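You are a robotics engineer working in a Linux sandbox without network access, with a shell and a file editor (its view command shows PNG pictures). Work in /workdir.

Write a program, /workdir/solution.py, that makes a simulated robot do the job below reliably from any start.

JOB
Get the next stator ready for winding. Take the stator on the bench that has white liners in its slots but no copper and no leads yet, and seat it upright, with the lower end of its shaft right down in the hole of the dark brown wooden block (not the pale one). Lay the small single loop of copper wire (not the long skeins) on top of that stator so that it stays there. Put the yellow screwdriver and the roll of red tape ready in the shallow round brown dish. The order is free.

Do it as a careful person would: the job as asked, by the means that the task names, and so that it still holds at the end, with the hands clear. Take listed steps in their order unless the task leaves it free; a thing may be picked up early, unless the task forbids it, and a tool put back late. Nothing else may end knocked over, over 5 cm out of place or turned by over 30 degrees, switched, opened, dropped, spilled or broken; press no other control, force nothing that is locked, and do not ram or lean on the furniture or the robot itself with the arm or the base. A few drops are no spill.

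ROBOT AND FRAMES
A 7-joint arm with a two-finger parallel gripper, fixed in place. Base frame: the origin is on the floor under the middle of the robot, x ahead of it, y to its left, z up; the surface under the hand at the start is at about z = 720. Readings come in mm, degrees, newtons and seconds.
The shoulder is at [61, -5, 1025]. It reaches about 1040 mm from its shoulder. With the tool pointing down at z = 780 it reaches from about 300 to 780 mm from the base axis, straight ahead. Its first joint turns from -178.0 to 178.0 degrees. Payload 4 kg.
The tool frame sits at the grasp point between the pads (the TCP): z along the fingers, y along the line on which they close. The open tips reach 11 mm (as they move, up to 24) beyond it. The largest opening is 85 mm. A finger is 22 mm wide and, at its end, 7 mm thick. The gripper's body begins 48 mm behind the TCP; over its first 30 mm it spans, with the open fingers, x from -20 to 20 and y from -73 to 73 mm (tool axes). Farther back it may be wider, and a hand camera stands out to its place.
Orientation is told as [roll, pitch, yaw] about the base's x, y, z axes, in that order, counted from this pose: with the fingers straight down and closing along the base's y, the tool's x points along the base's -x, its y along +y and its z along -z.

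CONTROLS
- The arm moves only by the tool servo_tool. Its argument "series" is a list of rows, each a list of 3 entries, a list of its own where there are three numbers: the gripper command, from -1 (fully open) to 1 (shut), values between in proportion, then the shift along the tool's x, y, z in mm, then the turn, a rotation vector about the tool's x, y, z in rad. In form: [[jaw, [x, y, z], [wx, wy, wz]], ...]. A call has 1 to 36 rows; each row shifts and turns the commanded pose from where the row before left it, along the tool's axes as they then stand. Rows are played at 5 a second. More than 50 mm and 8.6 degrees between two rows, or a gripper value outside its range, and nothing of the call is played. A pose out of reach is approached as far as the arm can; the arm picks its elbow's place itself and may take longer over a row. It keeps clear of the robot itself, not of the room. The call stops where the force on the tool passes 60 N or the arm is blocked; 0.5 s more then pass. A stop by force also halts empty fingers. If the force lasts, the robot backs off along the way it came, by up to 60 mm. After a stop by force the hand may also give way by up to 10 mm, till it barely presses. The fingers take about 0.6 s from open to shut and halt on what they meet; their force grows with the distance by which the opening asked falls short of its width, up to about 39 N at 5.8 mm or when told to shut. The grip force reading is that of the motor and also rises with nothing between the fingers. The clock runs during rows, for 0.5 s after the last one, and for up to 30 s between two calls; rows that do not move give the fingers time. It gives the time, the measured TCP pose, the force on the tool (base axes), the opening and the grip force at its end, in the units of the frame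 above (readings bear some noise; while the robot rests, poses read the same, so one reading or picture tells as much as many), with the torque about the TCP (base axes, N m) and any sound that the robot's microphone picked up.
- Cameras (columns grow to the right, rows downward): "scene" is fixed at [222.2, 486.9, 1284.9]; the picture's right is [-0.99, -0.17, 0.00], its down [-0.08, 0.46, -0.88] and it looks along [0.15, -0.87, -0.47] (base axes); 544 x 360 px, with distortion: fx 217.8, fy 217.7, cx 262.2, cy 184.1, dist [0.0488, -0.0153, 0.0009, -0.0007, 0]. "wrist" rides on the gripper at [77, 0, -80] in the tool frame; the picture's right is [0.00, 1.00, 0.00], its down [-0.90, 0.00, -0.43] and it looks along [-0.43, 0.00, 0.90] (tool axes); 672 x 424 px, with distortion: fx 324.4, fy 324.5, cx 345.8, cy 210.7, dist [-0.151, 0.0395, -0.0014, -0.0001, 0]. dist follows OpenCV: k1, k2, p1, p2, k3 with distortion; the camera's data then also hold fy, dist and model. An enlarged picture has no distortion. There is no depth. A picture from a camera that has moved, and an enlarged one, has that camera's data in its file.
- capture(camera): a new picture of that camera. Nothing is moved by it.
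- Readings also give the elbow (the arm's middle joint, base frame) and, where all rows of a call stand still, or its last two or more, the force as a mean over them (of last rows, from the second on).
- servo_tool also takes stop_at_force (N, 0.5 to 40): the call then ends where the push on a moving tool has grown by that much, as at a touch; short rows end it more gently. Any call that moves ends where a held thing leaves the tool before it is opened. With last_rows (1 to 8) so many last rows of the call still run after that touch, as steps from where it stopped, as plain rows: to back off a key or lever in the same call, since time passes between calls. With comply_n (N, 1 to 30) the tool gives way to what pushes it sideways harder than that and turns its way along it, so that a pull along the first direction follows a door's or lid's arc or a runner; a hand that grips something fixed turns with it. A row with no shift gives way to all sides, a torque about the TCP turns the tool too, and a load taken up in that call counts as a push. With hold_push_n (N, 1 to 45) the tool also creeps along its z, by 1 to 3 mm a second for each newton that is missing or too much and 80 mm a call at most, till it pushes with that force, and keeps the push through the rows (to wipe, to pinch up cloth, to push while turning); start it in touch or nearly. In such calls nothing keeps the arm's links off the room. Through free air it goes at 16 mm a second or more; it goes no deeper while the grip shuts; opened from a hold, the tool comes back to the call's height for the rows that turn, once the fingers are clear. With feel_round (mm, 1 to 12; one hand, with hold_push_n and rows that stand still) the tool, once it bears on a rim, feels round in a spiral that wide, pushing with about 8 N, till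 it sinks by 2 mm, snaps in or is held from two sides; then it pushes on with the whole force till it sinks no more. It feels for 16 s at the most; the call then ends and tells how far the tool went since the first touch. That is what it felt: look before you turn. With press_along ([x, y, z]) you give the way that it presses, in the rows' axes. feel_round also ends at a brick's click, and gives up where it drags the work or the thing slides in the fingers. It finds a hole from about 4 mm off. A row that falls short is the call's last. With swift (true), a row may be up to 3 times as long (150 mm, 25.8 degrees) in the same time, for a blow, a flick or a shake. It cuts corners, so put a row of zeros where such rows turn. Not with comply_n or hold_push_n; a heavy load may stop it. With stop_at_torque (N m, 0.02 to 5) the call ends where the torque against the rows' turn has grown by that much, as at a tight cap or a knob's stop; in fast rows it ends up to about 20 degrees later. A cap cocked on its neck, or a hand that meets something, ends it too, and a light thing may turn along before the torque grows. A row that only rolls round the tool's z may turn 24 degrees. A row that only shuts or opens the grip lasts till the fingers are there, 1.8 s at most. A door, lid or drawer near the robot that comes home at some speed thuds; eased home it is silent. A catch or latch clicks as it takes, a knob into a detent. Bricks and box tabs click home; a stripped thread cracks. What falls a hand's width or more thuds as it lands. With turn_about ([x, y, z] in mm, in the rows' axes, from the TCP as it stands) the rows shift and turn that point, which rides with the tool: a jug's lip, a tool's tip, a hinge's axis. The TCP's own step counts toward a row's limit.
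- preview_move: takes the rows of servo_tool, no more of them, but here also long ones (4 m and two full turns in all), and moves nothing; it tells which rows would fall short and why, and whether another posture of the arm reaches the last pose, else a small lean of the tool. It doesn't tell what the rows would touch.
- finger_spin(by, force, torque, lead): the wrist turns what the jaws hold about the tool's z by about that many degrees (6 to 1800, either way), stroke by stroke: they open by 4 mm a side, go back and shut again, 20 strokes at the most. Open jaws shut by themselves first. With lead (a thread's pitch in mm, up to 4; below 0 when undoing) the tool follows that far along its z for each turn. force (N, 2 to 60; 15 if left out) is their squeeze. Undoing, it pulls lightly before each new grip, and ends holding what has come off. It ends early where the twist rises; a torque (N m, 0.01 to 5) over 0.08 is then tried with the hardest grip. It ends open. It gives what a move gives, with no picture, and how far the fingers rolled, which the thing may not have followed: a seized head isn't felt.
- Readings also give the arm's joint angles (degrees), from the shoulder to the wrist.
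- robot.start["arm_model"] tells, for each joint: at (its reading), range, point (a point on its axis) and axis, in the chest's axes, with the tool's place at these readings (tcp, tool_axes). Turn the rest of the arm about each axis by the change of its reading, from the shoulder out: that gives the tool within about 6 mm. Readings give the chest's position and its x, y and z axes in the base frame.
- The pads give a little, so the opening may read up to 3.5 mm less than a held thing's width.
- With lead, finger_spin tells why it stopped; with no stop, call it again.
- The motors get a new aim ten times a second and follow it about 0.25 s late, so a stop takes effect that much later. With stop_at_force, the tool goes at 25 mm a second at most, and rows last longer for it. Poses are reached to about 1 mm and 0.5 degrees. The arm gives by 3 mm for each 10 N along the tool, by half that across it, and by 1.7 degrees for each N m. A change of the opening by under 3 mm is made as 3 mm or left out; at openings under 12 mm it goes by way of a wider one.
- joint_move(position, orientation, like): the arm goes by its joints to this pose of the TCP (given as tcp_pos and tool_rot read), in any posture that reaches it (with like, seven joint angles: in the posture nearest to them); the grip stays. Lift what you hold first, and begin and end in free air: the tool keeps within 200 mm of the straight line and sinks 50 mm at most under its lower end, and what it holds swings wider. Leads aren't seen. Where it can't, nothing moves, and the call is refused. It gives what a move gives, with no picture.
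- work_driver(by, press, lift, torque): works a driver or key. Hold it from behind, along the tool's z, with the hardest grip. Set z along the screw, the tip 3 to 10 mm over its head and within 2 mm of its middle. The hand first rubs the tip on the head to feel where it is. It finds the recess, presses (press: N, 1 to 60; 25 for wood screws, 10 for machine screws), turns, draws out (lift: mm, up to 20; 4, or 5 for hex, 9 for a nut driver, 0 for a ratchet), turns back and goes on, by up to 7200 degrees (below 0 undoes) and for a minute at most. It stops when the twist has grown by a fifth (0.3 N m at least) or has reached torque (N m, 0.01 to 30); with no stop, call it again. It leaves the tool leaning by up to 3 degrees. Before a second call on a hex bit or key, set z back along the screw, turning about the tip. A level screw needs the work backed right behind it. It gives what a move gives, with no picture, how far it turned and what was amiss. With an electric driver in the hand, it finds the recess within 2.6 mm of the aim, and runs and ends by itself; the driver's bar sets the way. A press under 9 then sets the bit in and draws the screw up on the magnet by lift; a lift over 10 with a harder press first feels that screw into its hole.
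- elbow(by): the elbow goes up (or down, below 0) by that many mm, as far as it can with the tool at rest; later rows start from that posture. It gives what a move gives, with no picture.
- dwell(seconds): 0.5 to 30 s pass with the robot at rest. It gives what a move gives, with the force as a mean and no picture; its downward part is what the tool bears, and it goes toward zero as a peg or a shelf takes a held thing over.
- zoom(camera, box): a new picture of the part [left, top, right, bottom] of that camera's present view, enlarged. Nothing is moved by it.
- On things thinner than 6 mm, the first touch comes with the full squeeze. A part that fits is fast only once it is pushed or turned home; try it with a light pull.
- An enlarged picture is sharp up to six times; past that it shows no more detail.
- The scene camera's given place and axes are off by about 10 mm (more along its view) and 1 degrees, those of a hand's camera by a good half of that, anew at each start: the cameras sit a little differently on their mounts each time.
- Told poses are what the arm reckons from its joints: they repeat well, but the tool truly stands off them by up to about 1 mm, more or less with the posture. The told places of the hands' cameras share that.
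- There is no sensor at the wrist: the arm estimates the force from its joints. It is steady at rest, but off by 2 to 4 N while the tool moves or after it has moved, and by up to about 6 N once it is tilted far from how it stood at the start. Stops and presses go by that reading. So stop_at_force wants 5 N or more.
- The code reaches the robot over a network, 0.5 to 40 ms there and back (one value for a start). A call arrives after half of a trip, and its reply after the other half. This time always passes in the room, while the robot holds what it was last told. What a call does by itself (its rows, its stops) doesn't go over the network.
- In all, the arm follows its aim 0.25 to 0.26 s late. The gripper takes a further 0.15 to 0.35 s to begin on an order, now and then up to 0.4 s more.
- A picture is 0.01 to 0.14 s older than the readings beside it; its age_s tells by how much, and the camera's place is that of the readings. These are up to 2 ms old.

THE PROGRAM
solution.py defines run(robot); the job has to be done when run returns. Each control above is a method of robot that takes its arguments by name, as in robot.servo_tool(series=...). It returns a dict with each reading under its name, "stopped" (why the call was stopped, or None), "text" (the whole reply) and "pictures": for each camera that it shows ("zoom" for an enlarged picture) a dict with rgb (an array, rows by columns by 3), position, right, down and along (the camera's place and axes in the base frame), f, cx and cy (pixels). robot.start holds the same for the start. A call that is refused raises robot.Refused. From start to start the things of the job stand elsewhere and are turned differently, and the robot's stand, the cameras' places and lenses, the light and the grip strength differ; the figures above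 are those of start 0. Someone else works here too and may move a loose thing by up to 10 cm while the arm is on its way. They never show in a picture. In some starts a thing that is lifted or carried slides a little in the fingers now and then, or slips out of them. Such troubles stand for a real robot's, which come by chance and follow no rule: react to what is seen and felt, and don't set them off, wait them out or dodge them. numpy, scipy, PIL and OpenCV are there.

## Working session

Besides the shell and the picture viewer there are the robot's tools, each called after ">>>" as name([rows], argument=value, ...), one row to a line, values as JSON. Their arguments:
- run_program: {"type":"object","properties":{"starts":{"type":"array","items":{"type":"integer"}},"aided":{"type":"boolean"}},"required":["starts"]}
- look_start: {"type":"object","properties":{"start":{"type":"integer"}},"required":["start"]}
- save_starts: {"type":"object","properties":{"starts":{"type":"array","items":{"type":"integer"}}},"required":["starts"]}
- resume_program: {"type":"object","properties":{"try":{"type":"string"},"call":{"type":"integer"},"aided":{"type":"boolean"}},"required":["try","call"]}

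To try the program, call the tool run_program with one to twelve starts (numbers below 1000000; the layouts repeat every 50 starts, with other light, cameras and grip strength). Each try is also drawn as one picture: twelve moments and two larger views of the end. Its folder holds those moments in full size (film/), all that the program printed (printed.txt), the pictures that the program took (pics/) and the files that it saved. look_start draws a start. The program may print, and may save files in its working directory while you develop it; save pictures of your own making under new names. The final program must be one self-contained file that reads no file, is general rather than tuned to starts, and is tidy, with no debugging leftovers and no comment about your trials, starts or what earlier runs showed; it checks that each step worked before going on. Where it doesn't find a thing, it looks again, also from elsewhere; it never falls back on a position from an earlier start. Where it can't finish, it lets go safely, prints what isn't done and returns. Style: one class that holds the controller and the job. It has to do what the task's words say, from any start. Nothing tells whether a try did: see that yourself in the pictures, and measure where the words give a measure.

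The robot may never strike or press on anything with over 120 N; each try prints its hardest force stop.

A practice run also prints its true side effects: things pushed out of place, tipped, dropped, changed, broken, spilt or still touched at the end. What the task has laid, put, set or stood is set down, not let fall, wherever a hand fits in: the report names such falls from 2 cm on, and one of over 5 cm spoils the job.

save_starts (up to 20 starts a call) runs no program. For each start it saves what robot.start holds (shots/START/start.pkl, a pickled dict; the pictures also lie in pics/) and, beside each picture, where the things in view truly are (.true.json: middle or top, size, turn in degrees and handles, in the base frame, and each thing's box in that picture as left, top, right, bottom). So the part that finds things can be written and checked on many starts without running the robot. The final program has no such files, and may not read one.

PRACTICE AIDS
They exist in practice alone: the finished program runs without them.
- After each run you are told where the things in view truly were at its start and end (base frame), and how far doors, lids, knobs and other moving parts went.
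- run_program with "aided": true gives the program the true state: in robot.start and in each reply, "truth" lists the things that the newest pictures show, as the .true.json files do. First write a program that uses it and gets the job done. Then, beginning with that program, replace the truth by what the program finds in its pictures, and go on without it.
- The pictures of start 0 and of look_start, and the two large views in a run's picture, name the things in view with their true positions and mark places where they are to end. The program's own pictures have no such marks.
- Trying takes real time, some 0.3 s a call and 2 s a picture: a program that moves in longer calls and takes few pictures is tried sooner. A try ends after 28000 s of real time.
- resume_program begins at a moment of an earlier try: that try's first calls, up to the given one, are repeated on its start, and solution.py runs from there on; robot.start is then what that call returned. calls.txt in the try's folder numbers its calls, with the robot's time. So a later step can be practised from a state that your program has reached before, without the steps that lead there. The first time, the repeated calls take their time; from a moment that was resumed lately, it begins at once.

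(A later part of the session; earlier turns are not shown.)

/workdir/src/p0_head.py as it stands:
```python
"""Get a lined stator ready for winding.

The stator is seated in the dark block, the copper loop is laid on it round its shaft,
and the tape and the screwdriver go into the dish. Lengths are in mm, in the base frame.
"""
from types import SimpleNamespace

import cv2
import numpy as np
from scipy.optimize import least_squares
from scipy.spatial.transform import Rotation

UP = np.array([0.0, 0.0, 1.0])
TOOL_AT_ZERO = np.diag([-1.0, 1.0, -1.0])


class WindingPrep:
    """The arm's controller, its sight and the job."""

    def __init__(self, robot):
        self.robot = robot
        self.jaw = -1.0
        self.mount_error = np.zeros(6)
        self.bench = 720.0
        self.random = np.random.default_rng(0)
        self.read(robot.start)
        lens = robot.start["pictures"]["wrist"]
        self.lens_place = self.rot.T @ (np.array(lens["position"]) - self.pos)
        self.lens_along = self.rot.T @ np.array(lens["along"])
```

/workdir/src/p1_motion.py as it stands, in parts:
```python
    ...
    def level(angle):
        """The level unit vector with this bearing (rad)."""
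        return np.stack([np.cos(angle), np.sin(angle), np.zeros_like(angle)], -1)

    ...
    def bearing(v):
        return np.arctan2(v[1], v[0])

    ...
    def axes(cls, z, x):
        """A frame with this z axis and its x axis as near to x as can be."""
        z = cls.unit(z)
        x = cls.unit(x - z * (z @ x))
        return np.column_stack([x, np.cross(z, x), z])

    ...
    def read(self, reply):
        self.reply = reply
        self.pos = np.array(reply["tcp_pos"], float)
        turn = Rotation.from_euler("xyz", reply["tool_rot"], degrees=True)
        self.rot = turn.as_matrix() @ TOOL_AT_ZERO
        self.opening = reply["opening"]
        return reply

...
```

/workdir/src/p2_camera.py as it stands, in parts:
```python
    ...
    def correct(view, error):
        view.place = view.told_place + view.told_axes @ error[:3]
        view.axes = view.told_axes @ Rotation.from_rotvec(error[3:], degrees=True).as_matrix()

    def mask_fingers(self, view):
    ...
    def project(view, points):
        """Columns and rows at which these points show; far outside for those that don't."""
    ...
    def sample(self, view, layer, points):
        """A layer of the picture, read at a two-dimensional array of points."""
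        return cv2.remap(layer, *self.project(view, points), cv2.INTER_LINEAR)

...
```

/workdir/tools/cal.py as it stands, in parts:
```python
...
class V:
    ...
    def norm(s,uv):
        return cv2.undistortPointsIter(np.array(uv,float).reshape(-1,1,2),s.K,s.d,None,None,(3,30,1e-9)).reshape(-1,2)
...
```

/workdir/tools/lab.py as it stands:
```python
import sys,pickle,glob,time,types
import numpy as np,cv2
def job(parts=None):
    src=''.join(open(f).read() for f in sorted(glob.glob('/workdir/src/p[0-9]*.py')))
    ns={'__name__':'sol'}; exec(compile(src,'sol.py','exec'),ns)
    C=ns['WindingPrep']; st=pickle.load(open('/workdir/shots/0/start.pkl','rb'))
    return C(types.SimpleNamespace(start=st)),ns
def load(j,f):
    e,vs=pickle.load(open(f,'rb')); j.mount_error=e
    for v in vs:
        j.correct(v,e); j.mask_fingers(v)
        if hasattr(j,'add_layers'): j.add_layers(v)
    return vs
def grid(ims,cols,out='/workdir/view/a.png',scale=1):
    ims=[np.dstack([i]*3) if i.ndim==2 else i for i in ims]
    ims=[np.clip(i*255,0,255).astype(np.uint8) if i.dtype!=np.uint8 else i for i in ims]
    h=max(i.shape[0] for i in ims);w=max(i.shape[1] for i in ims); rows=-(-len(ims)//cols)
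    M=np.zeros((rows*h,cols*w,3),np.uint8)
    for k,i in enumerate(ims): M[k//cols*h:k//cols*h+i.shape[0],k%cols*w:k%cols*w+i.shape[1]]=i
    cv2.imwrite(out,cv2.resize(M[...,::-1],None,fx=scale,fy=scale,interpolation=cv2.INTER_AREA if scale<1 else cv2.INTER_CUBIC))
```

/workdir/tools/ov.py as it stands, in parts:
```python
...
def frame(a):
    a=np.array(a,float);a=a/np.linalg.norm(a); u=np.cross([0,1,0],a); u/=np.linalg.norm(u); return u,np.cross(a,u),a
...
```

View /workdir/view/a.png

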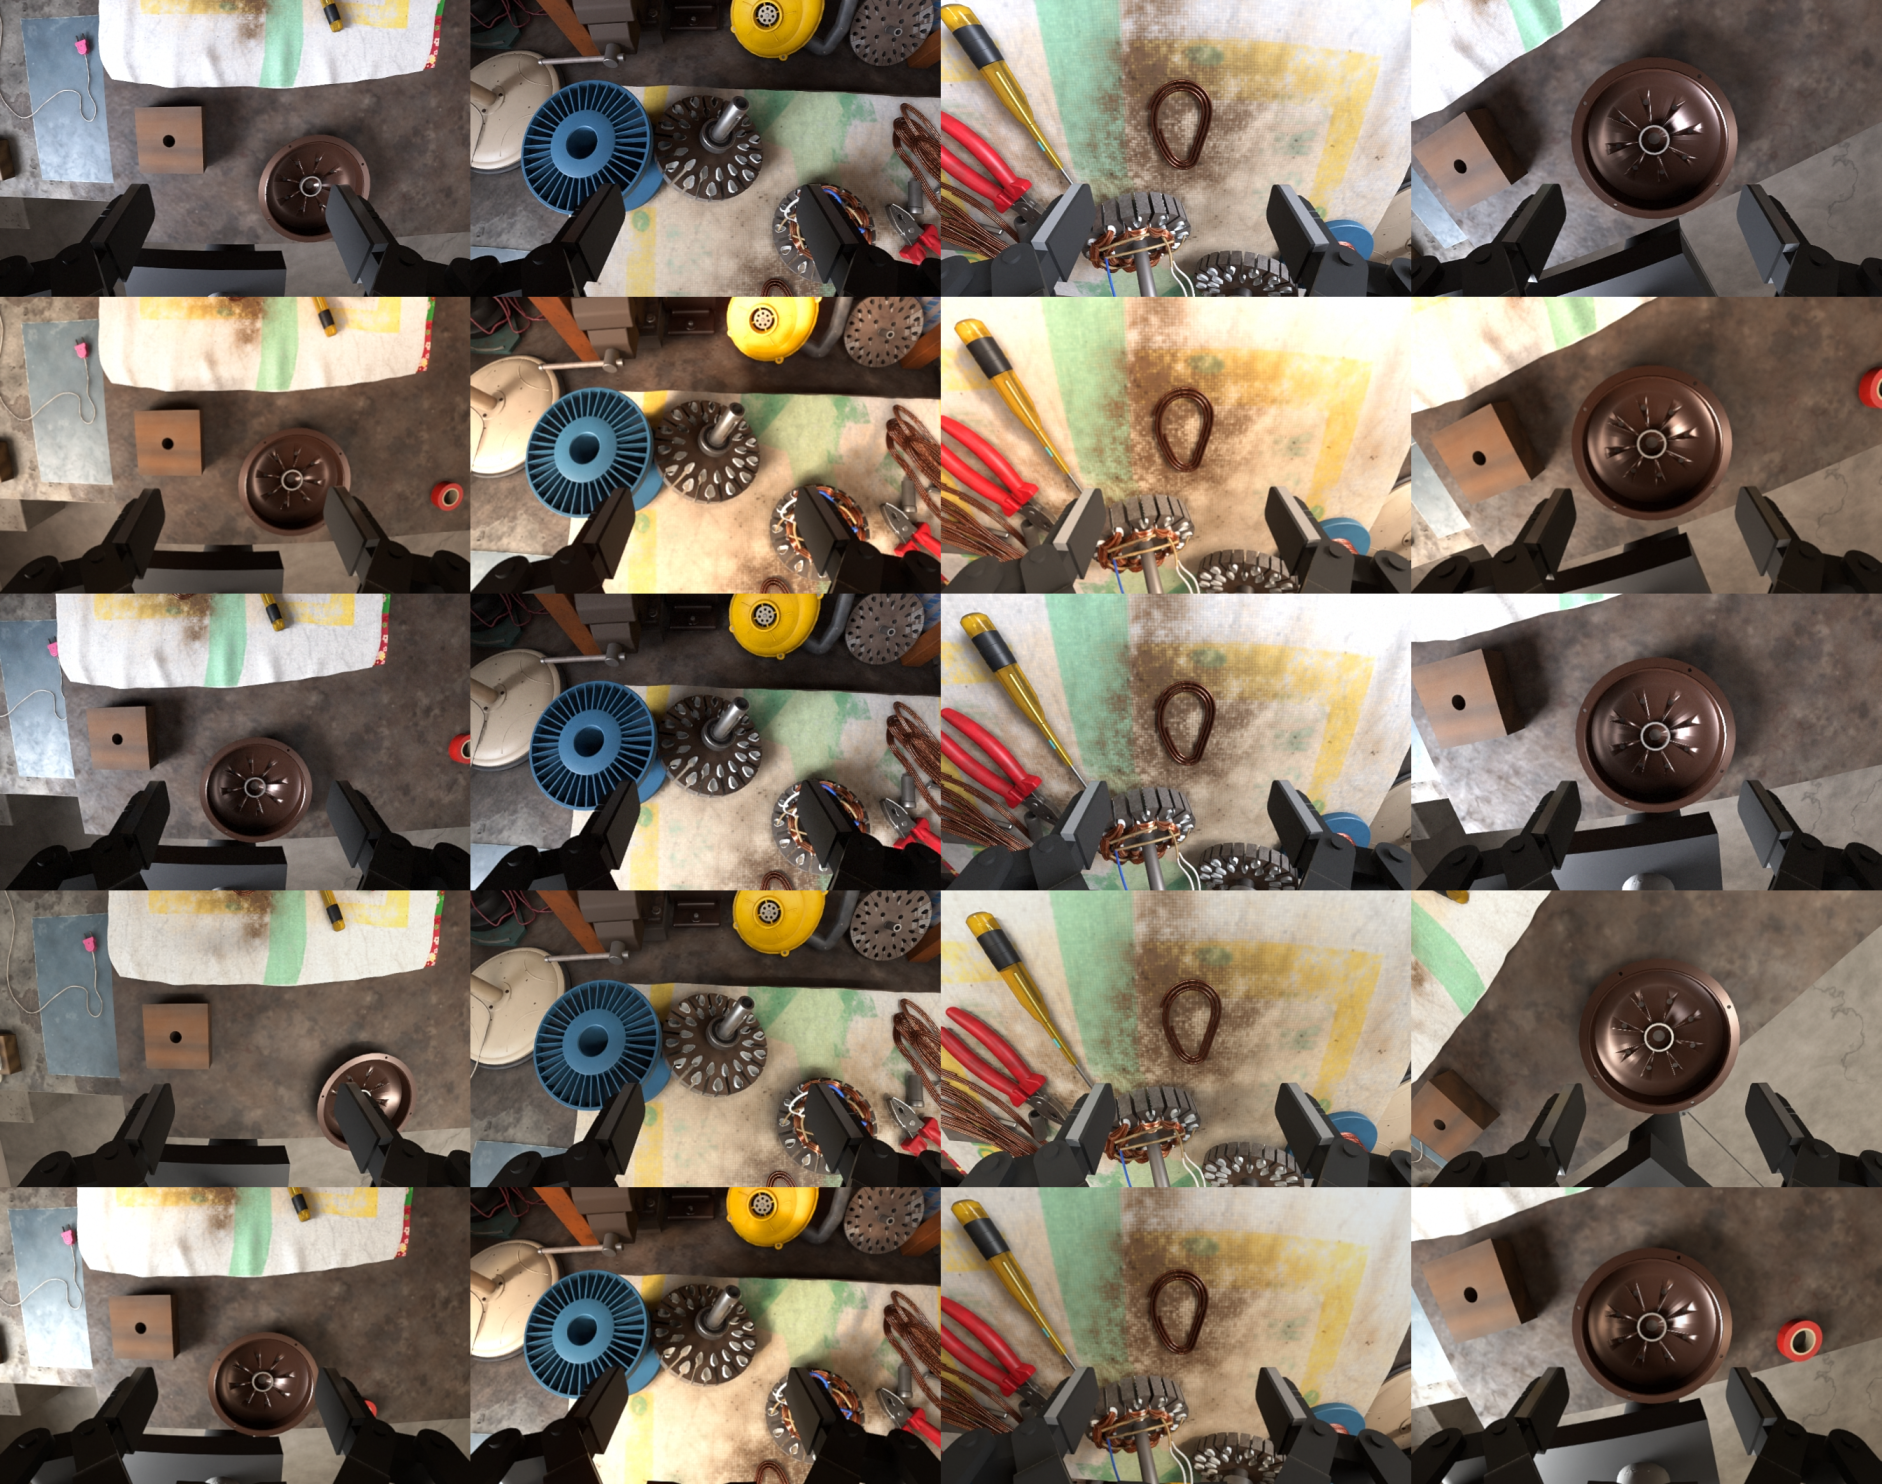

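```bash
cd /workdir; cat > src/p3_layers.py <<'E'

    # ------------------------------------------------------------------ colours

    @staticmethod
    def log_colour(view):
        """Brightness, redness and yellowness of each pixel, on a logarithmic scale."""
        log = np.log(cv2.GaussianBlur(view.rgb.astype(np.float32), (0, 0), 0.7) + 6)
        return cv2.transform(log, np.float32([[0, 1, 0], [1, -1, 0], [0, 1, -1]]))

    def note_bench_colour(self, views):
        """All colours are judged against the bare bench, the commonest dark thing in sight."""
        points, seen = self.plan(self.bench_middle, 330, 6.0, self.bench), []
        for view in views:
            free = self.sample(view, view.free, points) > 0.99
            seen.append(self.sample(view, self.log_colour(view), points)[free])
        seen = np.concatenate(seen)
        low, high = np.percentile(seen[:, 0], [15, 45])
        self.bench_colour = np.median(seen[(seen[:, 0] >= low) & (seen[:, 0] <= high)], axis=0)

    def add_layers(self, view):
        """Soft masks, from 0 to 1, of the materials that the job's things are made of."""
        def ramp(values, none, full):
            return np.clip((values - none) / (full - none), 0, 1)

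        light, red, yellow = cv2.split(self.log_colour(view) - self.bench_colour)
        patch = cv2.getStructuringElement(cv2.MORPH_ELLIPSE, (9, 9))
        spots = cv2.morphologyEx(light, cv2.MORPH_TOPHAT, patch)
        ground = light - spots
        view.layers = {
            "light": light,
            "red": red,
            "tape": ramp(red, 0.35, 0.55) * ramp(yellow, 0.3, 0.15) * ramp(light, -1.1, -0.8),
            "amber": ramp(yellow, 0.5, 0.85),
            "black": ramp(light, 0.4, 0.0) * ramp(yellow, 0.4, 0.15) * ramp(red, 0.15, 0.03),
            "copper": ramp(red, 0.14, 0.3) * ramp(light, 0.5, 0.0) * ramp(yellow, 0.7, 0.5)
            * ramp(yellow, -0.02, 0.08),
            "wood": ramp(light, 0.0, 0.2) * ramp(light, 1.1, 0.85) * ramp(red, 0.02, 0.08),
            "ruddy": ramp(red - yellow, -0.14, -0.05),
            "dark": ramp(light, -0.6, -1.0),
            "brown": ramp(red, 0.05, 0.15) * ramp(red, 0.6, 0.45) * ramp(red - yellow, 0.0, 0.08),
            "liner": ramp(spots, 0.2, 0.7) * ramp(red, 0.12, 0.02) * ramp(red, -0.4, -0.25)
            * ramp(ground, 0.7, 0.3),
        }

    @staticmethod
    def plan(middle, reach, pitch, height):
        """A level square grid of points."""
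        steps = np.arange(-reach, reach + pitch / 2, pitch)
        x, y = np.meshgrid(middle[0] + steps, middle[1] + steps)
        return np.dstack([x, y, np.full_like(x, height)])
E
python3 - <<'E'
import re
s=open('/workdir/src/p0_head.py').read()
s=s.replace("        self.bench = 720.0\n","        self.bench = 720.0\n        self.bench_middle = np.array([620.0, -220.0])\n        self.bench_colour = None\n")
open('/workdir/src/p0_head.py','w').write(s)
s=open('/workdir/tools/lab.py').read()
s=s.replace("""        j.correct(v,e); j.mask_fingers(v)
        if hasattr(j,'add_layers'): j.add_layers(v)
""","""        j.correct(v,e); j.mask_fingers(v)
    j.note_bench_colour(vs[:7])
    for v in vs: j.add_layers(v)
""")
open('/workdir/tools/lab.py','w').write(s)
E
cat > /tmp/v.py <<'E'
import sys; sys.path.insert(0,'tools')
from lab import *
j,ns=job()
ims=[]
for s in (1,3,5,6):
    vs=load(j,'runs/010_start%s/views.pkl'%s); print(j.bench_colour)
    for k,names in ((5,('liner','copper','amber')),(1,('brown','wood','tape')),(9,('black','copper','dark'))):
        ims.append(np.dstack([vs[k].layers[n] for n in names]))
grid(ims,3,scale=0.85)
E
python3 /tmp/v.py
```

```text
[4.2923093  0.23523933 0.1419287 ]
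[4.4099703  0.14172398 0.05200288]
[4.361397   0.23737624 0.18883643]
[4.3188     0.15293467 0.07894796]
```

View /workdir/view/a.png

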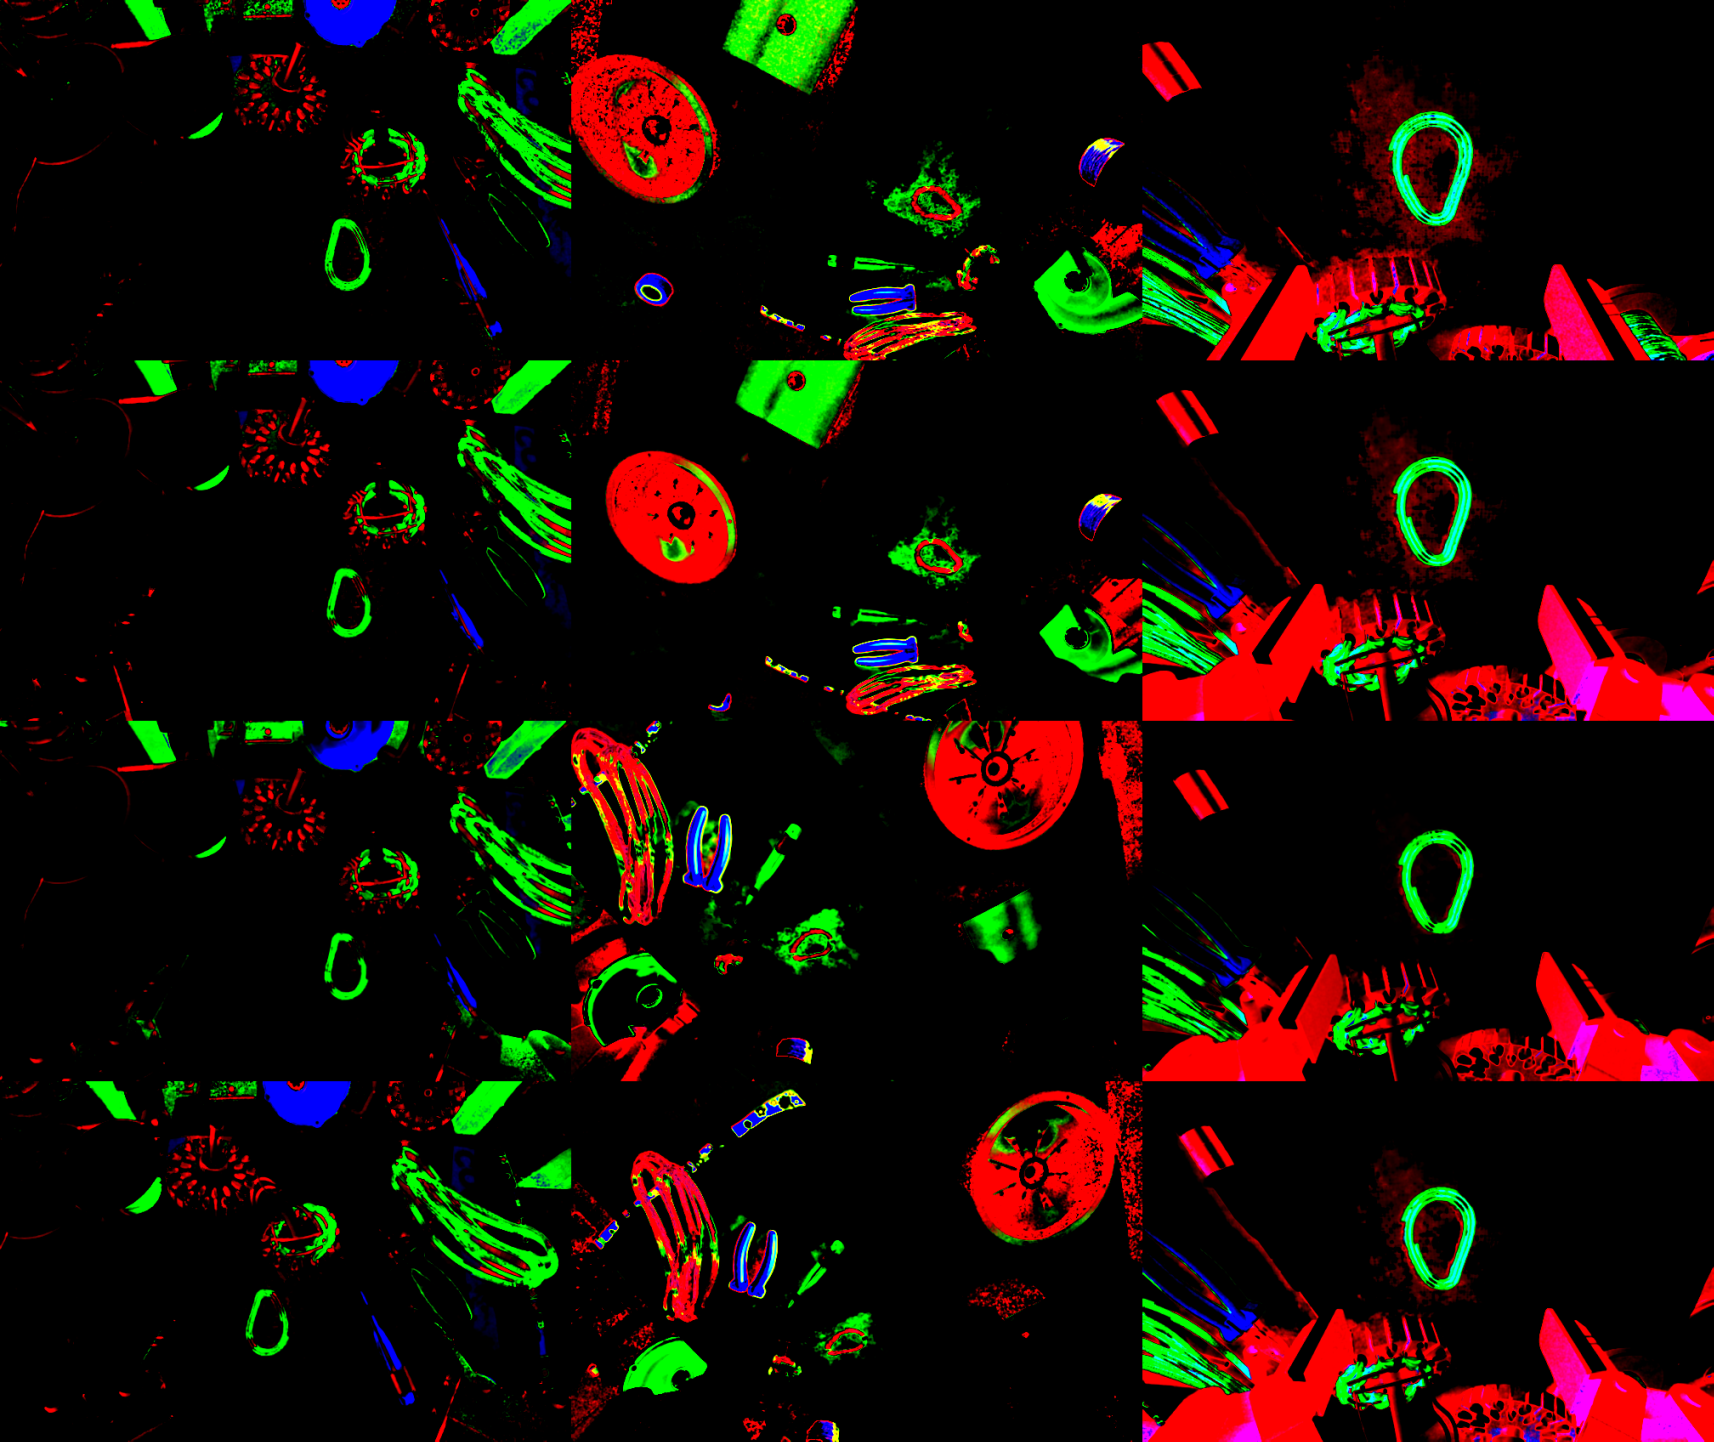

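```bash
cd /workdir; cat > src/p4_shapes.py <<'E'

    # ------------------------------------------------------------------ the things' shapes

    @staticmethod
    def egg(length, width, z, taper=0.0, count=48):
        """An oval outline from its half sizes, narrower towards +x by taper."""
        t = (np.arange(count) + 0.5) * 2 * np.pi / count
        return np.column_stack([length * np.cos(t), width * np.sin(t) * (1 - taper * np.cos(t)),
                                np.full(count, z)])

    @classmethod
    def rings(cls, radii, z, count=48):
        """Circles about the z axis, ordered by bearing."""
        return np.stack([cls.egg(r, r, z, 0, count) for r in radii], 1).reshape(-1, 3)

    @classmethod
    def square(cls, half, z):
        circle = cls.rings([1.0], 0)
        return half * circle / np.abs(circle).max(1, keepdims=True) + z * UP

    @staticmethod
    def strip(start, end, sides, count=8):
        return np.array([[x, y, 0.0] for x in np.linspace(start, end, count) for y in sides])

    @classmethod
    def liners(cls, margin, z):
        """The outlines of a stator's two rings of slot liners."""
        found = []
        for slot in range(28):
            middle, length, width = ((49.8, 6.0, 4.0), (35.0, 6.2, 3.3))[slot % 2]
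            outline = cls.egg(length + margin, width + margin, z, -0.45, 6) + [middle, 0, 0]
            found.append(Rotation.from_rotvec(UP * slot * np.pi / 14).apply(outline))
        return np.concatenate(found)

    @classmethod
    def make_shapes(cls):
        """Each thing's look in its own frame.

        A patch is (layer, whether it shows there, points). An edge is (layer, a clear
        contrast, points on its high side, points on its low side). Rest is the height of
        the frame over the bench, and turns are the bearings (degrees) worth telling apart.
        """
        rings, strip, egg = cls.rings, cls.strip, cls.egg

        def sectors(layer, points, count=4):
            return [(layer, True, part) for part in np.array_split(points, count)]

        def loop(margin):
            return egg(36.5 + margin, 20.5 + margin, 0, 0.33 * 20.5 / (20.5 + max(margin, 0)))

        shapes = {
            "tape": dict(
                rest=19.0, turns=[0],
                patches=sectors("tape", rings([23, 27], 0, 24))
                + [("tape", False, rings([5, 12], 0, 12)), ("tape", False, rings([46], -8))],
                edges=[("tape", 0.6, rings([21.5], 0), rings([17.5], 0)),
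                       ("tape", 1.5, rings([29], 0), rings([33], 0))]),
            "screwdriver": dict(
                rest=12.0, turns=range(0, 360, 8),
                patches=[("amber", True, strip(-58, -51, [-4, 0, 4], 4)),
                         ("black", True, strip(-44, -23, [-5, 0, 5])),
                         ("amber", True, strip(-15, 22, [-5, 0, 5])),
                         ("amber", False, strip(-60, 80, [-17, 17], 16))],
                edges=[("amber", 0.6, strip(-16, 16, [-7, 7]), strip(-16, 16, [-12, 12])),
                       ("amber", 0.6, strip(40, 70, [-1, 1]) - 3 * UP, strip(40, 70, [-6, 6]) - 3 * UP),
                       ("black", 0.6, strip(-44, -23, [-8, 8]), strip(-44, -23, [-13, 13])),
                       ("amber", 0.6, strip(-51, -16, [-6, -3, 3, 6], 2) + 7 * UP,
                        strip(-45, -22, [-6, -3, 3, 6], 2) + 7 * UP)]),
            "loop": dict(
                rest=4.0, turns=range(0, 360, 15),
                patches=sectors("copper", loop(0))
                + [("copper", False, loop(-11)), ("copper", False, loop(11))],
                edges=[("copper", 0.6, loop(2), loop(6.5)), ("copper", 0.6, loop(-2), loop(-6.5))]),
            "block": dict(
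                rest=45.0, turns=range(0, 90, 10),
                patches=[("wood", True, np.r_[cls.square(22, 0), cls.square(48, 0)]),
                         ("ruddy", True, cls.square(35, 0)), ("dark", True, rings([2, 5], 0, 8))],
                edges=[("light", 0.8, rings([11], 0), rings([8], 0)),
                       ("light", 0.4, cls.square(53, 0), cls.square(57, 0))]),
            "dish": dict(
                rest=40.0, turns=[0],
                patches=sectors("brown", rings([75, 85, 95], -4), 2)
                + [("brown", False, rings([110, 116], -6)), ("brown", True, rings([40, 55], -33))],
                edges=[("red", 0.12, rings([98.5], 0, 96), rings([103.5], 0, 96))]),
            "stator": dict(
                rest=39.0, turns=[0],
                patches=sectors("speckle", rings([33, 40, 47], 0), 4)
                + [("copper", False, rings([20, 30, 40], 0))],
                edges=[("light", 0.5, cls.liners(0, 0), cls.liners(2.5, -1))]),
        }
        return {name: SimpleNamespace(**shape) for name, shape in shapes.items()}

    # ------------------------------------------------------------------ finding things

    def search(self, name, views, middle, reach, rise=0.0):
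        """The likeliest level pose of a thing within reach of middle, from plan views."""
        shape, pitch, plans = self.shapes[name], 2.5, {}
        size = max(np.abs(points).max() for _, _, points in shape.patches) * 1.1
        half = int(size / pitch) + 2
        for layer, _, points in shape.patches:
            if (layer, points[0, 2]) not in plans:
                grid = self.plan(middle, reach + half * pitch, pitch,
                                 self.bench + shape.rest + rise + points[0, 2])
                sums = sum(self.sample(view, np.dstack([view.layers[layer] * view.free, view.free]), grid)
                           for view in views)
                plans[layer, points[0, 2]] = sums[..., 0] / np.maximum(sums[..., 1], 0.5)
        best = SimpleNamespace(score=-1.0)
        for angle in shape.turns:
            rot, score = Rotation.from_euler("z", angle, degrees=True).as_matrix(), 1.0
            for layer, shows, points in shape.patches:
                kernel = np.zeros((2 * half + 1, 2 * half + 1), np.float32)
                cells = np.rint(points @ rot.T / pitch).astype(int) + half
                np.add.at(kernel, (cells[:, 1], cells[:, 0]), 1 / len(points))
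                share = cv2.filter2D(plans[layer, points[0, 2]], -1, kernel)[half:-half, half:-half]
                score = score * (share if shows else 1 - share)
            if score.max() > best.score:
                place = grid[half:-half, half:-half].reshape(-1, 3)[score.argmax()]
                best = SimpleNamespace(place=np.r_[place[:2], self.bench + shape.rest + rise],
                                       rot=rot, score=score.max())
        return best

    def agreement(self, shape, views, places, rots):
        """For many poses: how well the patches match, and how well the edges do."""
        def mean(layer, *sides):
            total, weight = 0.0, 0.25 * len(sides[0])
            spots = [places[:, None] + side @ rots.transpose(0, 2, 1) for side in sides]
            for view in views:
                pixels = [self.project(view, spot) for spot in spots]
                free = cv2.remap(view.free, *pixels[0], cv2.INTER_LINEAR)
                values = [cv2.remap(view.layers[layer], *at, cv2.INTER_LINEAR, None,
                                    cv2.BORDER_REPLICATE) for at in pixels]
                value = values[0] if len(sides) == 1 else np.tanh((values[0] - values[1]) / clear)
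                total, weight = total + (value * free).sum(1), weight + free.sum(1)
            return total / weight

        patches, edges = 1.0, []
        for layer, shows, points in shape.patches:
            share = mean(layer, points)
            patches = patches * (share if shows else 1 - share)
        for layer, clear, high, low in shape.edges:
            edges.append(mean(layer, high, low))
        return patches ** (1 / max(len(shape.patches), 1)), np.mean(edges, axis=0)

    def fit(self, name, views, guess, shift, turn, tries=300):
        """Improve a pose, within about shift (base axes) and turn (degrees, its own axes)."""
        spread = np.r_[shift, np.radians(turn)]
        elite = np.zeros((1, 6))
        for stage in range(14):
            count = tries if stage < 3 else 200
            steps = elite[self.random.integers(len(elite), size=count)]
            steps = np.r_[elite, steps + self.random.normal(size=(count, 6)) * spread * 0.6 * 0.74 ** stage]
            places = (guess.place + steps[:, :3]).astype(np.float32)
            rots = (guess.rot @ Rotation.from_rotvec(steps[:, 3:]).as_matrix()).astype(np.float32)
            patches, edges = self.agreement(self.shapes[name], views, places, rots)
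            order = np.argsort(-(edges + 0.5 * patches))
            elite = steps[order[:max(3, 24 - 3 * stage)]]
        best = order[0]
        return SimpleNamespace(place=places[best].astype(float), rot=rots[best].astype(float),
                               patches=patches[best], edges=edges[best])
E
python3 - <<'E'
s=open('/workdir/src/p0_head.py').read()
s=s.replace("        self.bench_colour = None\n","        self.bench_colour = None\n        self.shapes = self.make_shapes()\n")
open('/workdir/src/p0_head.py','w').write(s)
s=open('/workdir/src/p3_layers.py').read()
s=s.replace('''            "liner": ramp(spots, 0.2, 0.7) * ramp(red, 0.12, 0.02) * ramp(red, -0.4, -0.25)
            * ramp(ground, 0.7, 0.3),
''','''            "speckle": ramp(cv2.GaussianBlur(liner, (0, 0), 3), 0.0, 0.15),
''').replace("        ground = light - spots\n","        liner = (ramp(spots, 0.2, 0.7) * ramp(red, 0.12, 0.02) * ramp(red, -0.4, -0.25)\n                 * ramp(light - spots, 0.7, 0.3))\n")
open('/workdir/src/p3_layers.py','w').write(s)
E
cat > /tmp/t.py <<'E'
import sys; sys.path.insert(0,'tools')
from lab import *
np.set_printoptions(precision=1,suppress=True,linewidth=150)
j,ns=job()
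TN={'tape':'insulating tape','screwdriver':'taped screwdriver','loop':'small copper coil','block':'dark varnishing stand','dish':'ceiling fan cover','stator':'lined stator'}
close={'tape':13,'screwdriver':10,'loop':9,'block':11,'dish':12,'stator':7}
for s in (1,3,5,6,9,13):
    vs=load(j,'runs/010_start%s/views.pkl'%s); T=vs[-1].truth
    for n in TN:
        t=time.time(); g=j.search(n,vs[:7],j.bench_middle,450); t1=time.time()
        c=np.array(T[TN[n]]['centre'])
        out='%2d %-11s coarse %.2f %s %.1fs'%(s,n,g.score,(g.place-c),t1-t)
        if n!='stator':
            f=j.fit(n,vs[:7],g,[4,4,0],[0,0,8]); t2=time.time()
            h=j.fit(n,[vs[close[n]]],g,[4,4,0],[0,0,8])
            yaw=lambda f: np.degrees(j.bearing(f.rot[:,0]))
            out+=' | %s %.0f p%.2f e%.2f %.1fs | %s %.0f p%.2f e%.2f'%(f.place-c,yaw(f),f.patches,f.edges,t2-t1,h.place-c,yaw(h),h.patches,h.edges)
        print(out)
E
python3 /tmp/t.py | sort -k2,2 -s
```

```text
 1 loop        coarse 0.55 [ 1. -1.  1.] 0.7s | [ 0.9 -0.2  1. ] 2 p0.87 e0.73 0.2s | [1.5 0.4 1. ] 3 p0.80 e0.69
 1 screwdriver coarse 0.56 [-31.  -14.5   3. ] 1.7s | [-31.7 -11.    3. ] 20 p0.83 e0.53 0.1s | [-29.7 -11.1   3. ] 22 p0.84 e0.68
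 1 tape        coarse 0.81 [ 0.5  0.  10. ] 0.1s | [ 0.5  0.3 10. ] 7 p0.93 e0.52 0.2s | [-0.9  0.7 10. ] 4 p0.86 e0.60Traceback (most recent call last):
  File "/tmp/t.py", line 10, in <module>
    t=time.time(); g=j.search(n,vs[:7],j.bench_middle,450); t1=time.time()
                     ~~~~~~~~^^^^^^^^^^^^^^^^^^^^^^^^^^^^^
  File "sol.py", line 401, in search
IndexError: index 47 is out of bounds for axis 0 with size 47
```

```bash
cd /workdir; python3 - <<'E'
s=open('/workdir/src/p4_shapes.py').read()
s=s.replace("""        size = max(np.abs(points).max() for _, _, points in shape.patches) * 1.1
        half = int(size / pitch) + 2
""","""        size = max(np.linalg.norm(points, axis=1).max() for _, _, points in shape.patches)
        half = int(size / pitch) + 2
""")
a=s.index("    def agreement"); b=s.index("    def fit(")
s=s[:a]+'''    def agreement(self, shape, views, places, rots):
        """For many poses: how well the patches match, and how well the edges do."""
        def seen(layer, points):
            spots = places[:, None] + points.astype(np.float32) @ rots.transpose(0, 2, 1)
            found = np.hstack([self.sample(view, view.layers[layer], spots) for view in views])
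            return found[..., 0], found[..., 1]

        def mean(values, free, count):
            return (values * free).sum(1) / (free.sum(1) + 0.15 * count)

        patches, edges = [], []
        for layer, shows, points in shape.patches:
            share = mean(*seen(layer, points), len(points))
            patches.append(share if shows else 1 - share)
        for layer, clear, high_side, low_side in shape.edges:
            (high, high_free), (low, low_free) = seen(layer, high_side), seen(layer, low_side)
            edges.append(mean(np.tanh((high - low) / clear), high_free * low_free, len(high_side)))
        return np.prod(patches, axis=0) ** (1 / len(patches)), np.mean(edges, axis=0)

'''+s[b:]
s=s.replace("""                sums = sum(self.sample(view, np.dstack([view.layers[layer] * view.free, view.free]), grid)
                           for view in views)
                plans[layer, points[0, 2]] = sums[..., 0] / np.maximum(sums[..., 1], 0.5)
""","""                seen = np.array([self.sample(view, view.layers[layer], grid) for view in views])
                plans[layer, points[0, 2]] = (seen.prod(axis=-1).sum(axis=0)
                                              / np.maximum(seen[..., 1].sum(axis=0), 0.5))
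""")
open('/workdir/src/p4_shapes.py','w').write(s)
s=open('/workdir/src/p3_layers.py').read()
s=s.replace("        view.layers = {\n","        layers = {\n").replace("""        }

    @staticmethod
    def plan""","""        }
        view.layers = {name: np.dstack([layer, view.free]).astype(np.float32)
                       for name, layer in layers.items()}

    @staticmethod
    def plan""")
open('/workdir/src/p3_layers.py','w').write(s)
E
python3 /tmp/t.py | sort -k2,2 -s
```

```text
 1 block       coarse 0.72 [ 0.   2.5 23. ] 0.3s | [ 0.4  0.1 23. ] 0 p0.85 e0.71 0.2s | [-0.1  0.8 23. ] 1 p0.82 e0.69
 3 block       coarse 0.75 [ 2.5  2.5 23. ] 0.3s | [ 2.1  1.  23. ] 0 p0.86 e0.71 0.2s | [ 1.6  1.4 23. ] -0 p0.85 e0.69
 5 block       coarse 0.84 [ 0.  0. 23.] 0.3s | [-0.1  0.7 23. ] -0 p0.90 e0.71 0.2s | [-0.  -0.2 23. ] 0 p0.87 e0.69
 6 block       coarse 0.49 [ 0.   2.5 23. ] 0.3s | [-0.3  0.5 23. ] 1 p0.72 e0.68 0.2s | [-0.2  1.1 23. ] 1 p0.84 e0.68
 9 block       coarse 0.61 [-2.5  0.  23. ] 0.3s | [ 0.2  0.1 23. ] -0 p0.80 e0.69 0.2s | [ 0.5  0.4 23. ] -1 p0.72 e0.67
13 block       coarse 0.45 [ 0.  0. 23.] 0.3s | [-0.6  0.6 23. ] 1 p0.71 e0.68 0.2s | [-0.4  0.6 23. ] 1 p0.82 e0.67
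 1 dish        coarse 0.46 [ 0.5  4.5 20. ] 0.2s | [ 4.5  1.1 20. ] -4 p0.76 e0.46 0.3s | [-0.4  0.4 20. ] -7 p0.72 e0.77
 3 dish        coarse 0.66 [ 3.5 -2.  20. ] 0.2s | [ 5.5  3.1 20. ] -6 p0.85 e0.47 0.3s | [ 0.7 -0.7 20. ] -6 p0.79 e0.79
 5 dish        coarse 0.41 [ 3.5 -2.  20. ] 0.2s | [ 2.2 -2.8 20. ] 7 p0.79 e0.56 0.3s | [ 0.  -0.6 20. ] -1 p0.76 e0.77
 6 dish        coarse 0.34 [-1.   3.5 20. ] 0.2s | [ 1.6 -0.7 20. ] -4 p0.72 e0.59 0.3s | [-1.   1.4 20. ] -6 p0.78 e0.78
 9 dish        coarse 0.49 [ 2.5  1.5 20. ] 0.2s | [-1.4 -1.6 20. ] 13 p0.78 e0.50 0.3s | [ 0.6 -0.5 20. ] 2 p0.78 e0.73
13 dish        coarse 0.34 [ 0.5 -2.  20. ] 0.2s | [ 1.5 -1.2 20. ] -3 p0.73 e0.53 0.3s | [-1.8  0.1 20. ] 3 p0.77 e0.77
 1 loop        coarse 0.55 [ 1. -1.  1.] 0.8s | [ 0.8 -0.1  1. ] 2 p0.88 e0.74 0.2s | [1.5 0.5 1. ] 3 p0.84 e0.75
 3 loop        coarse 0.31 [ 3.5 -1.   1. ] 0.8s | [2.1 0.2 1. ] 3 p0.81 e0.64 0.2s | [1.6 0.5 1. ] 3 p0.86 e0.77
 5 loop        coarse 0.40 [ 1. -1.  1.] 0.8s | [ 1.2 -0.2  1. ] 3 p0.85 e0.72 0.2s | [1.9 0.4 1. ] 3 p0.84 e0.76
 6 loop        coarse 0.21 [ 1. -1.  1.] 0.8s | [0.6 0.  1. ] 3 p0.78 e0.64 0.2s | [0.5 0.8 1. ] 4 p0.85 e0.77
 9 loop        coarse 0.58 [1.  1.5 1. ] 0.8s | [1.5 0.9 1. ] 3 p0.91 e0.80 0.2s | [1.7 0.4 1. ] 3 p0.82 e0.77
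13 loop        coarse 0.31 [ 1. -1.  1.] 0.8s | [0.4 0.1 1. ] 4 p0.81 e0.69 0.2s | [0.8 0.3 1. ] 3 p0.85 e0.76
 1 screwdriver coarse 0.56 [-31.  -14.5   3. ] 1.7s | [-31.8 -11.    3. ] 20 p0.84 e0.54 0.1s | [-29.7 -11.1   3. ] 22 p0.89 e0.74
 3 screwdriver coarse 0.47 [-31.  -14.5   3. ] 1.6s | [-30.5 -12.4   3. ] 19 p0.77 e0.47 0.1s | [-30.2 -11.5   3. ] 21 p0.88 e0.73
 5 screwdriver coarse 0.40 [-31. -12.   3.] 1.6s | [-31.7 -12.1   3. ] 20 p0.79 e0.58 0.1s | [-30.9 -11.5   3. ] 22 p0.83 e0.71
 6 screwdriver coarse 0.46 [-31. -12.   3.] 1.6s | [-31.3 -11.5   3. ] 20 p0.79 e0.57 0.1s | [-31.  -11.1   3. ] 21 p0.84 e0.72
 9 screwdriver coarse 0.51 [-31. -12.   3.] 1.6s | [-30.9 -11.3   3. ] 20 p0.84 e0.55 0.1s | [-30.3 -11.7   3. ] 22 p0.90 e0.73
13 screwdriver coarse 0.42 [-33.5 -14.5   3. ] 1.6s | [-32.3 -11.9   3. ] 20 p0.78 e0.58 0.1s | [-31.2 -11.7   3. ] 21 p0.86 e0.71
 1 stator      coarse 0.48 [ -4.    9.5 -17. ] 0.1s
 3 stator      coarse 0.50 [ -6.5   9.5 -17. ] 0.1s
 5 stator      coarse 0.41 [ -4.    9.5 -17. ] 0.1s
 6 stator      coarse 0.60 [ -6.5  12.  -17. ] 0.1s
 9 stator      coarse 0.40 [  1.   7. -17.] 0.1s
13 stator      coarse 0.50 [ -6.5   9.5 -17. ] 0.1s
 1 tape        coarse 0.81 [ 0.5  0.  10. ] 0.1s | [ 0.5  0.4 10. ] 7 p0.95 e0.53 0.2s | [-0.9  0.7 10. ] 4 p0.91 e0.65
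 3 tape        coarse 0.95 [ 1.  -1.5 10. ] 0.1s | [ 0.1 -0.9 10. ] 9 p0.91 e0.55 0.2s | [-0.7 -1.2 10. ] 0 p0.91 e0.66
 5 tape        coarse 0.58 [-1.  0. 10.] 0.1s | [ 0.6  0.9 10. ] -6 p0.92 e0.45 0.2s | [ 0.1 -0.1 10. ] 5 p0.91 e0.64
 6 tape        coarse 0.89 [ 0.5  1.5 10. ] 0.1s | [ 0.1  1.4 10. ] -13 p0.96 e0.53 0.2s | [-0.8  0.8 10. ] 1 p0.91 e0.65
 9 tape        coarse 0.71 [ 0.  2. 10.] 0.1s | [ 0.9  0.8 10. ] 4 p0.88 e0.53 0.2s | [-0.1  0.6 10. ] -9 p0.87 e0.61
13 tape        coarse 0.33 [-1.5  0.  10. ] 0.1s | [ 0.1  0.3 10. ] -1 p0.82 e0.43 0.2s | [-1.2  0.5 10. ] -4 p0.89 e0.62
```

```bash
cd /workdir; cat > /tmp/t2.py <<'E'
import sys; sys.path.insert(0,'tools')
from lab import *
from types import SimpleNamespace as NS
from scipy.spatial.transform import Rotation as Rot
np.set_printoptions(precision=1,suppress=True,linewidth=150)
j,ns=job()
a=np.array([0.122,-0.302,0.9455]); a/=np.linalg.norm(a)
ims=[]
for s in (1,3,5,6,9,13):
    vs=load(j,'runs/010_start%s/views.pkl'%s); T=vs[-1].truth
    c=np.array(T['lined stator']['centre']); face=c+(41-57)*a
    for idx in ([7],[5,6,7],[8],[7,8]):
        V=[vs[k] for k in idx]
        best=max((j.fit('stator',V,NS(place=face,rot=j.axes(a,j.level(np.radians(sp)))),[1.5,1.5,1.5],[2,2,4]) for sp in (0,6,12,19)),key=lambda f:f.edges)
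        print(s,idx,best.place-face,best.rot[:,2]*57.3-a*57.3,'spin %.1f'%(np.degrees(j.bearing(best.rot[:,0]))%(360/14)),'p%.2f e%.2f'%(best.patches,best.edges))
        if idx==[7]:
            v=vs[7]; im=cv2.resize(v.rgb,None,fx=3,fy=3,interpolation=cv2.INTER_CUBIC)
            P=np.r_[j.liners(0,0),j.rings([5,7.5],73,16),j.rings([17.5],16,24),j.rings([60],-3)]@best.rot.T+best.place
            x,y=j.project(v,P)
            for p,q in zip(x,y): cv2.circle(im,(int(p*3+1),int(q*3+1)),1,(255,0,0),-1)
            cx,cy=int(x[:168].mean()*3),int(y[:168].mean()*3); ims.append(im[cy-300:cy+280,cx-290:cx+290])
grid(ims,3)
E
python3 /tmp/t2.py
```

```text
1 [7] [-2.7  0.8  1.6] [1.1 1.2 0.2] spin 24.2 p0.48 e0.65
1 [5, 6, 7] [-2.   1.  -1.5] [1.1 1.1 0.2] spin 23.0 p0.74 e0.62
1 [8] [-1.  -0.1  0.4] [-0.4  1.2  0.4] spin 22.7 p0.43 e0.64
1 [7, 8] [-1.5  0.8 -2.1] [0.2 1.6 0.5] spin 23.9 p0.50 e0.66
3 [7] [-1.1  0.6  0.5] [0.9 0.9 0.2] spin 23.0 p0.50 e0.64
3 [5, 6, 7] [-0.7  0.7 -2.7] [0.8 1.  0.2] spin 24.0 p0.74 e0.61
3 [8] [ 0.1 -0.6  1.1] [0.8 2.9 0.7] spin 23.3 p0.49 e0.68
3 [7, 8] [-0.3  0.5 -1.8] [0.5 1.5 0.4] spin 24.0 p0.54 e0.69
5 [7] [-2.5  0.9  1.9] [1.1 1.3 0.2] spin 23.0 p0.45 e0.64
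5 [5, 6, 7] [-1.5  1.  -1.9] [0.5 1.1 0.3] spin 23.9 p0.68 e0.58
5 [8] [-1.5 -0.4  1.8] [-0.1  1.6  0.5] spin 22.9 p0.49 e0.65
5 [7, 8] [-1.8  0.6 -0.7] [0.1 1.3 0.4] spin 22.9 p0.50 e0.67
6 [7] [-2.8  1.9  0.2] [0.9 1.5 0.3] spin 22.9 p0.51 e0.65
6 [5, 6, 7] [-2.8  1.7 -0.5] [1.  1.1 0.2] spin 22.9 p0.72 e0.68
6 [8] [-1.9  1.1  0.8] [-0.7  1.5  0.5] spin 22.7 p0.55 e0.70
6 [7, 8] [-2.2  1.8 -1.4] [-0.   1.6  0.5] spin 23.9 p0.57 e0.71
9 [7] [-2.1  1.6  2.2] [1.1 1.1 0.2] spin 24.4 p0.45 e0.63
9 [5, 6, 7] [-1.9  2.1 -0.4] [0.6 1.2 0.3] spin 24.2 p0.71 e0.58
9 [8] [-1.   0.1  1.7] [0.3 0.7 0.2] spin 23.1 p0.46 e0.63
9 [7, 8] [-1.3  1.2 -1.1] [0.3 1.5 0.4] spin 23.1 p0.49 e0.63
13 [7] [-3.2  1.1  1.4] [1.  0.8 0.1] spin 24.1 p0.51 e0.65
13 [5, 6, 7] [-2.7  1.4 -1. ] [0.7 0.8 0.2] spin 23.0 p0.71 e0.65
13 [8] [-2.3  0.3  1.6] [-0.9  1.3  0.5] spin 22.5 p0.53 e0.69
13 [7, 8] [-2.5  1.1 -0.6] [0.2 1.1 0.3] spin 23.9 p0.55 e0.70
```

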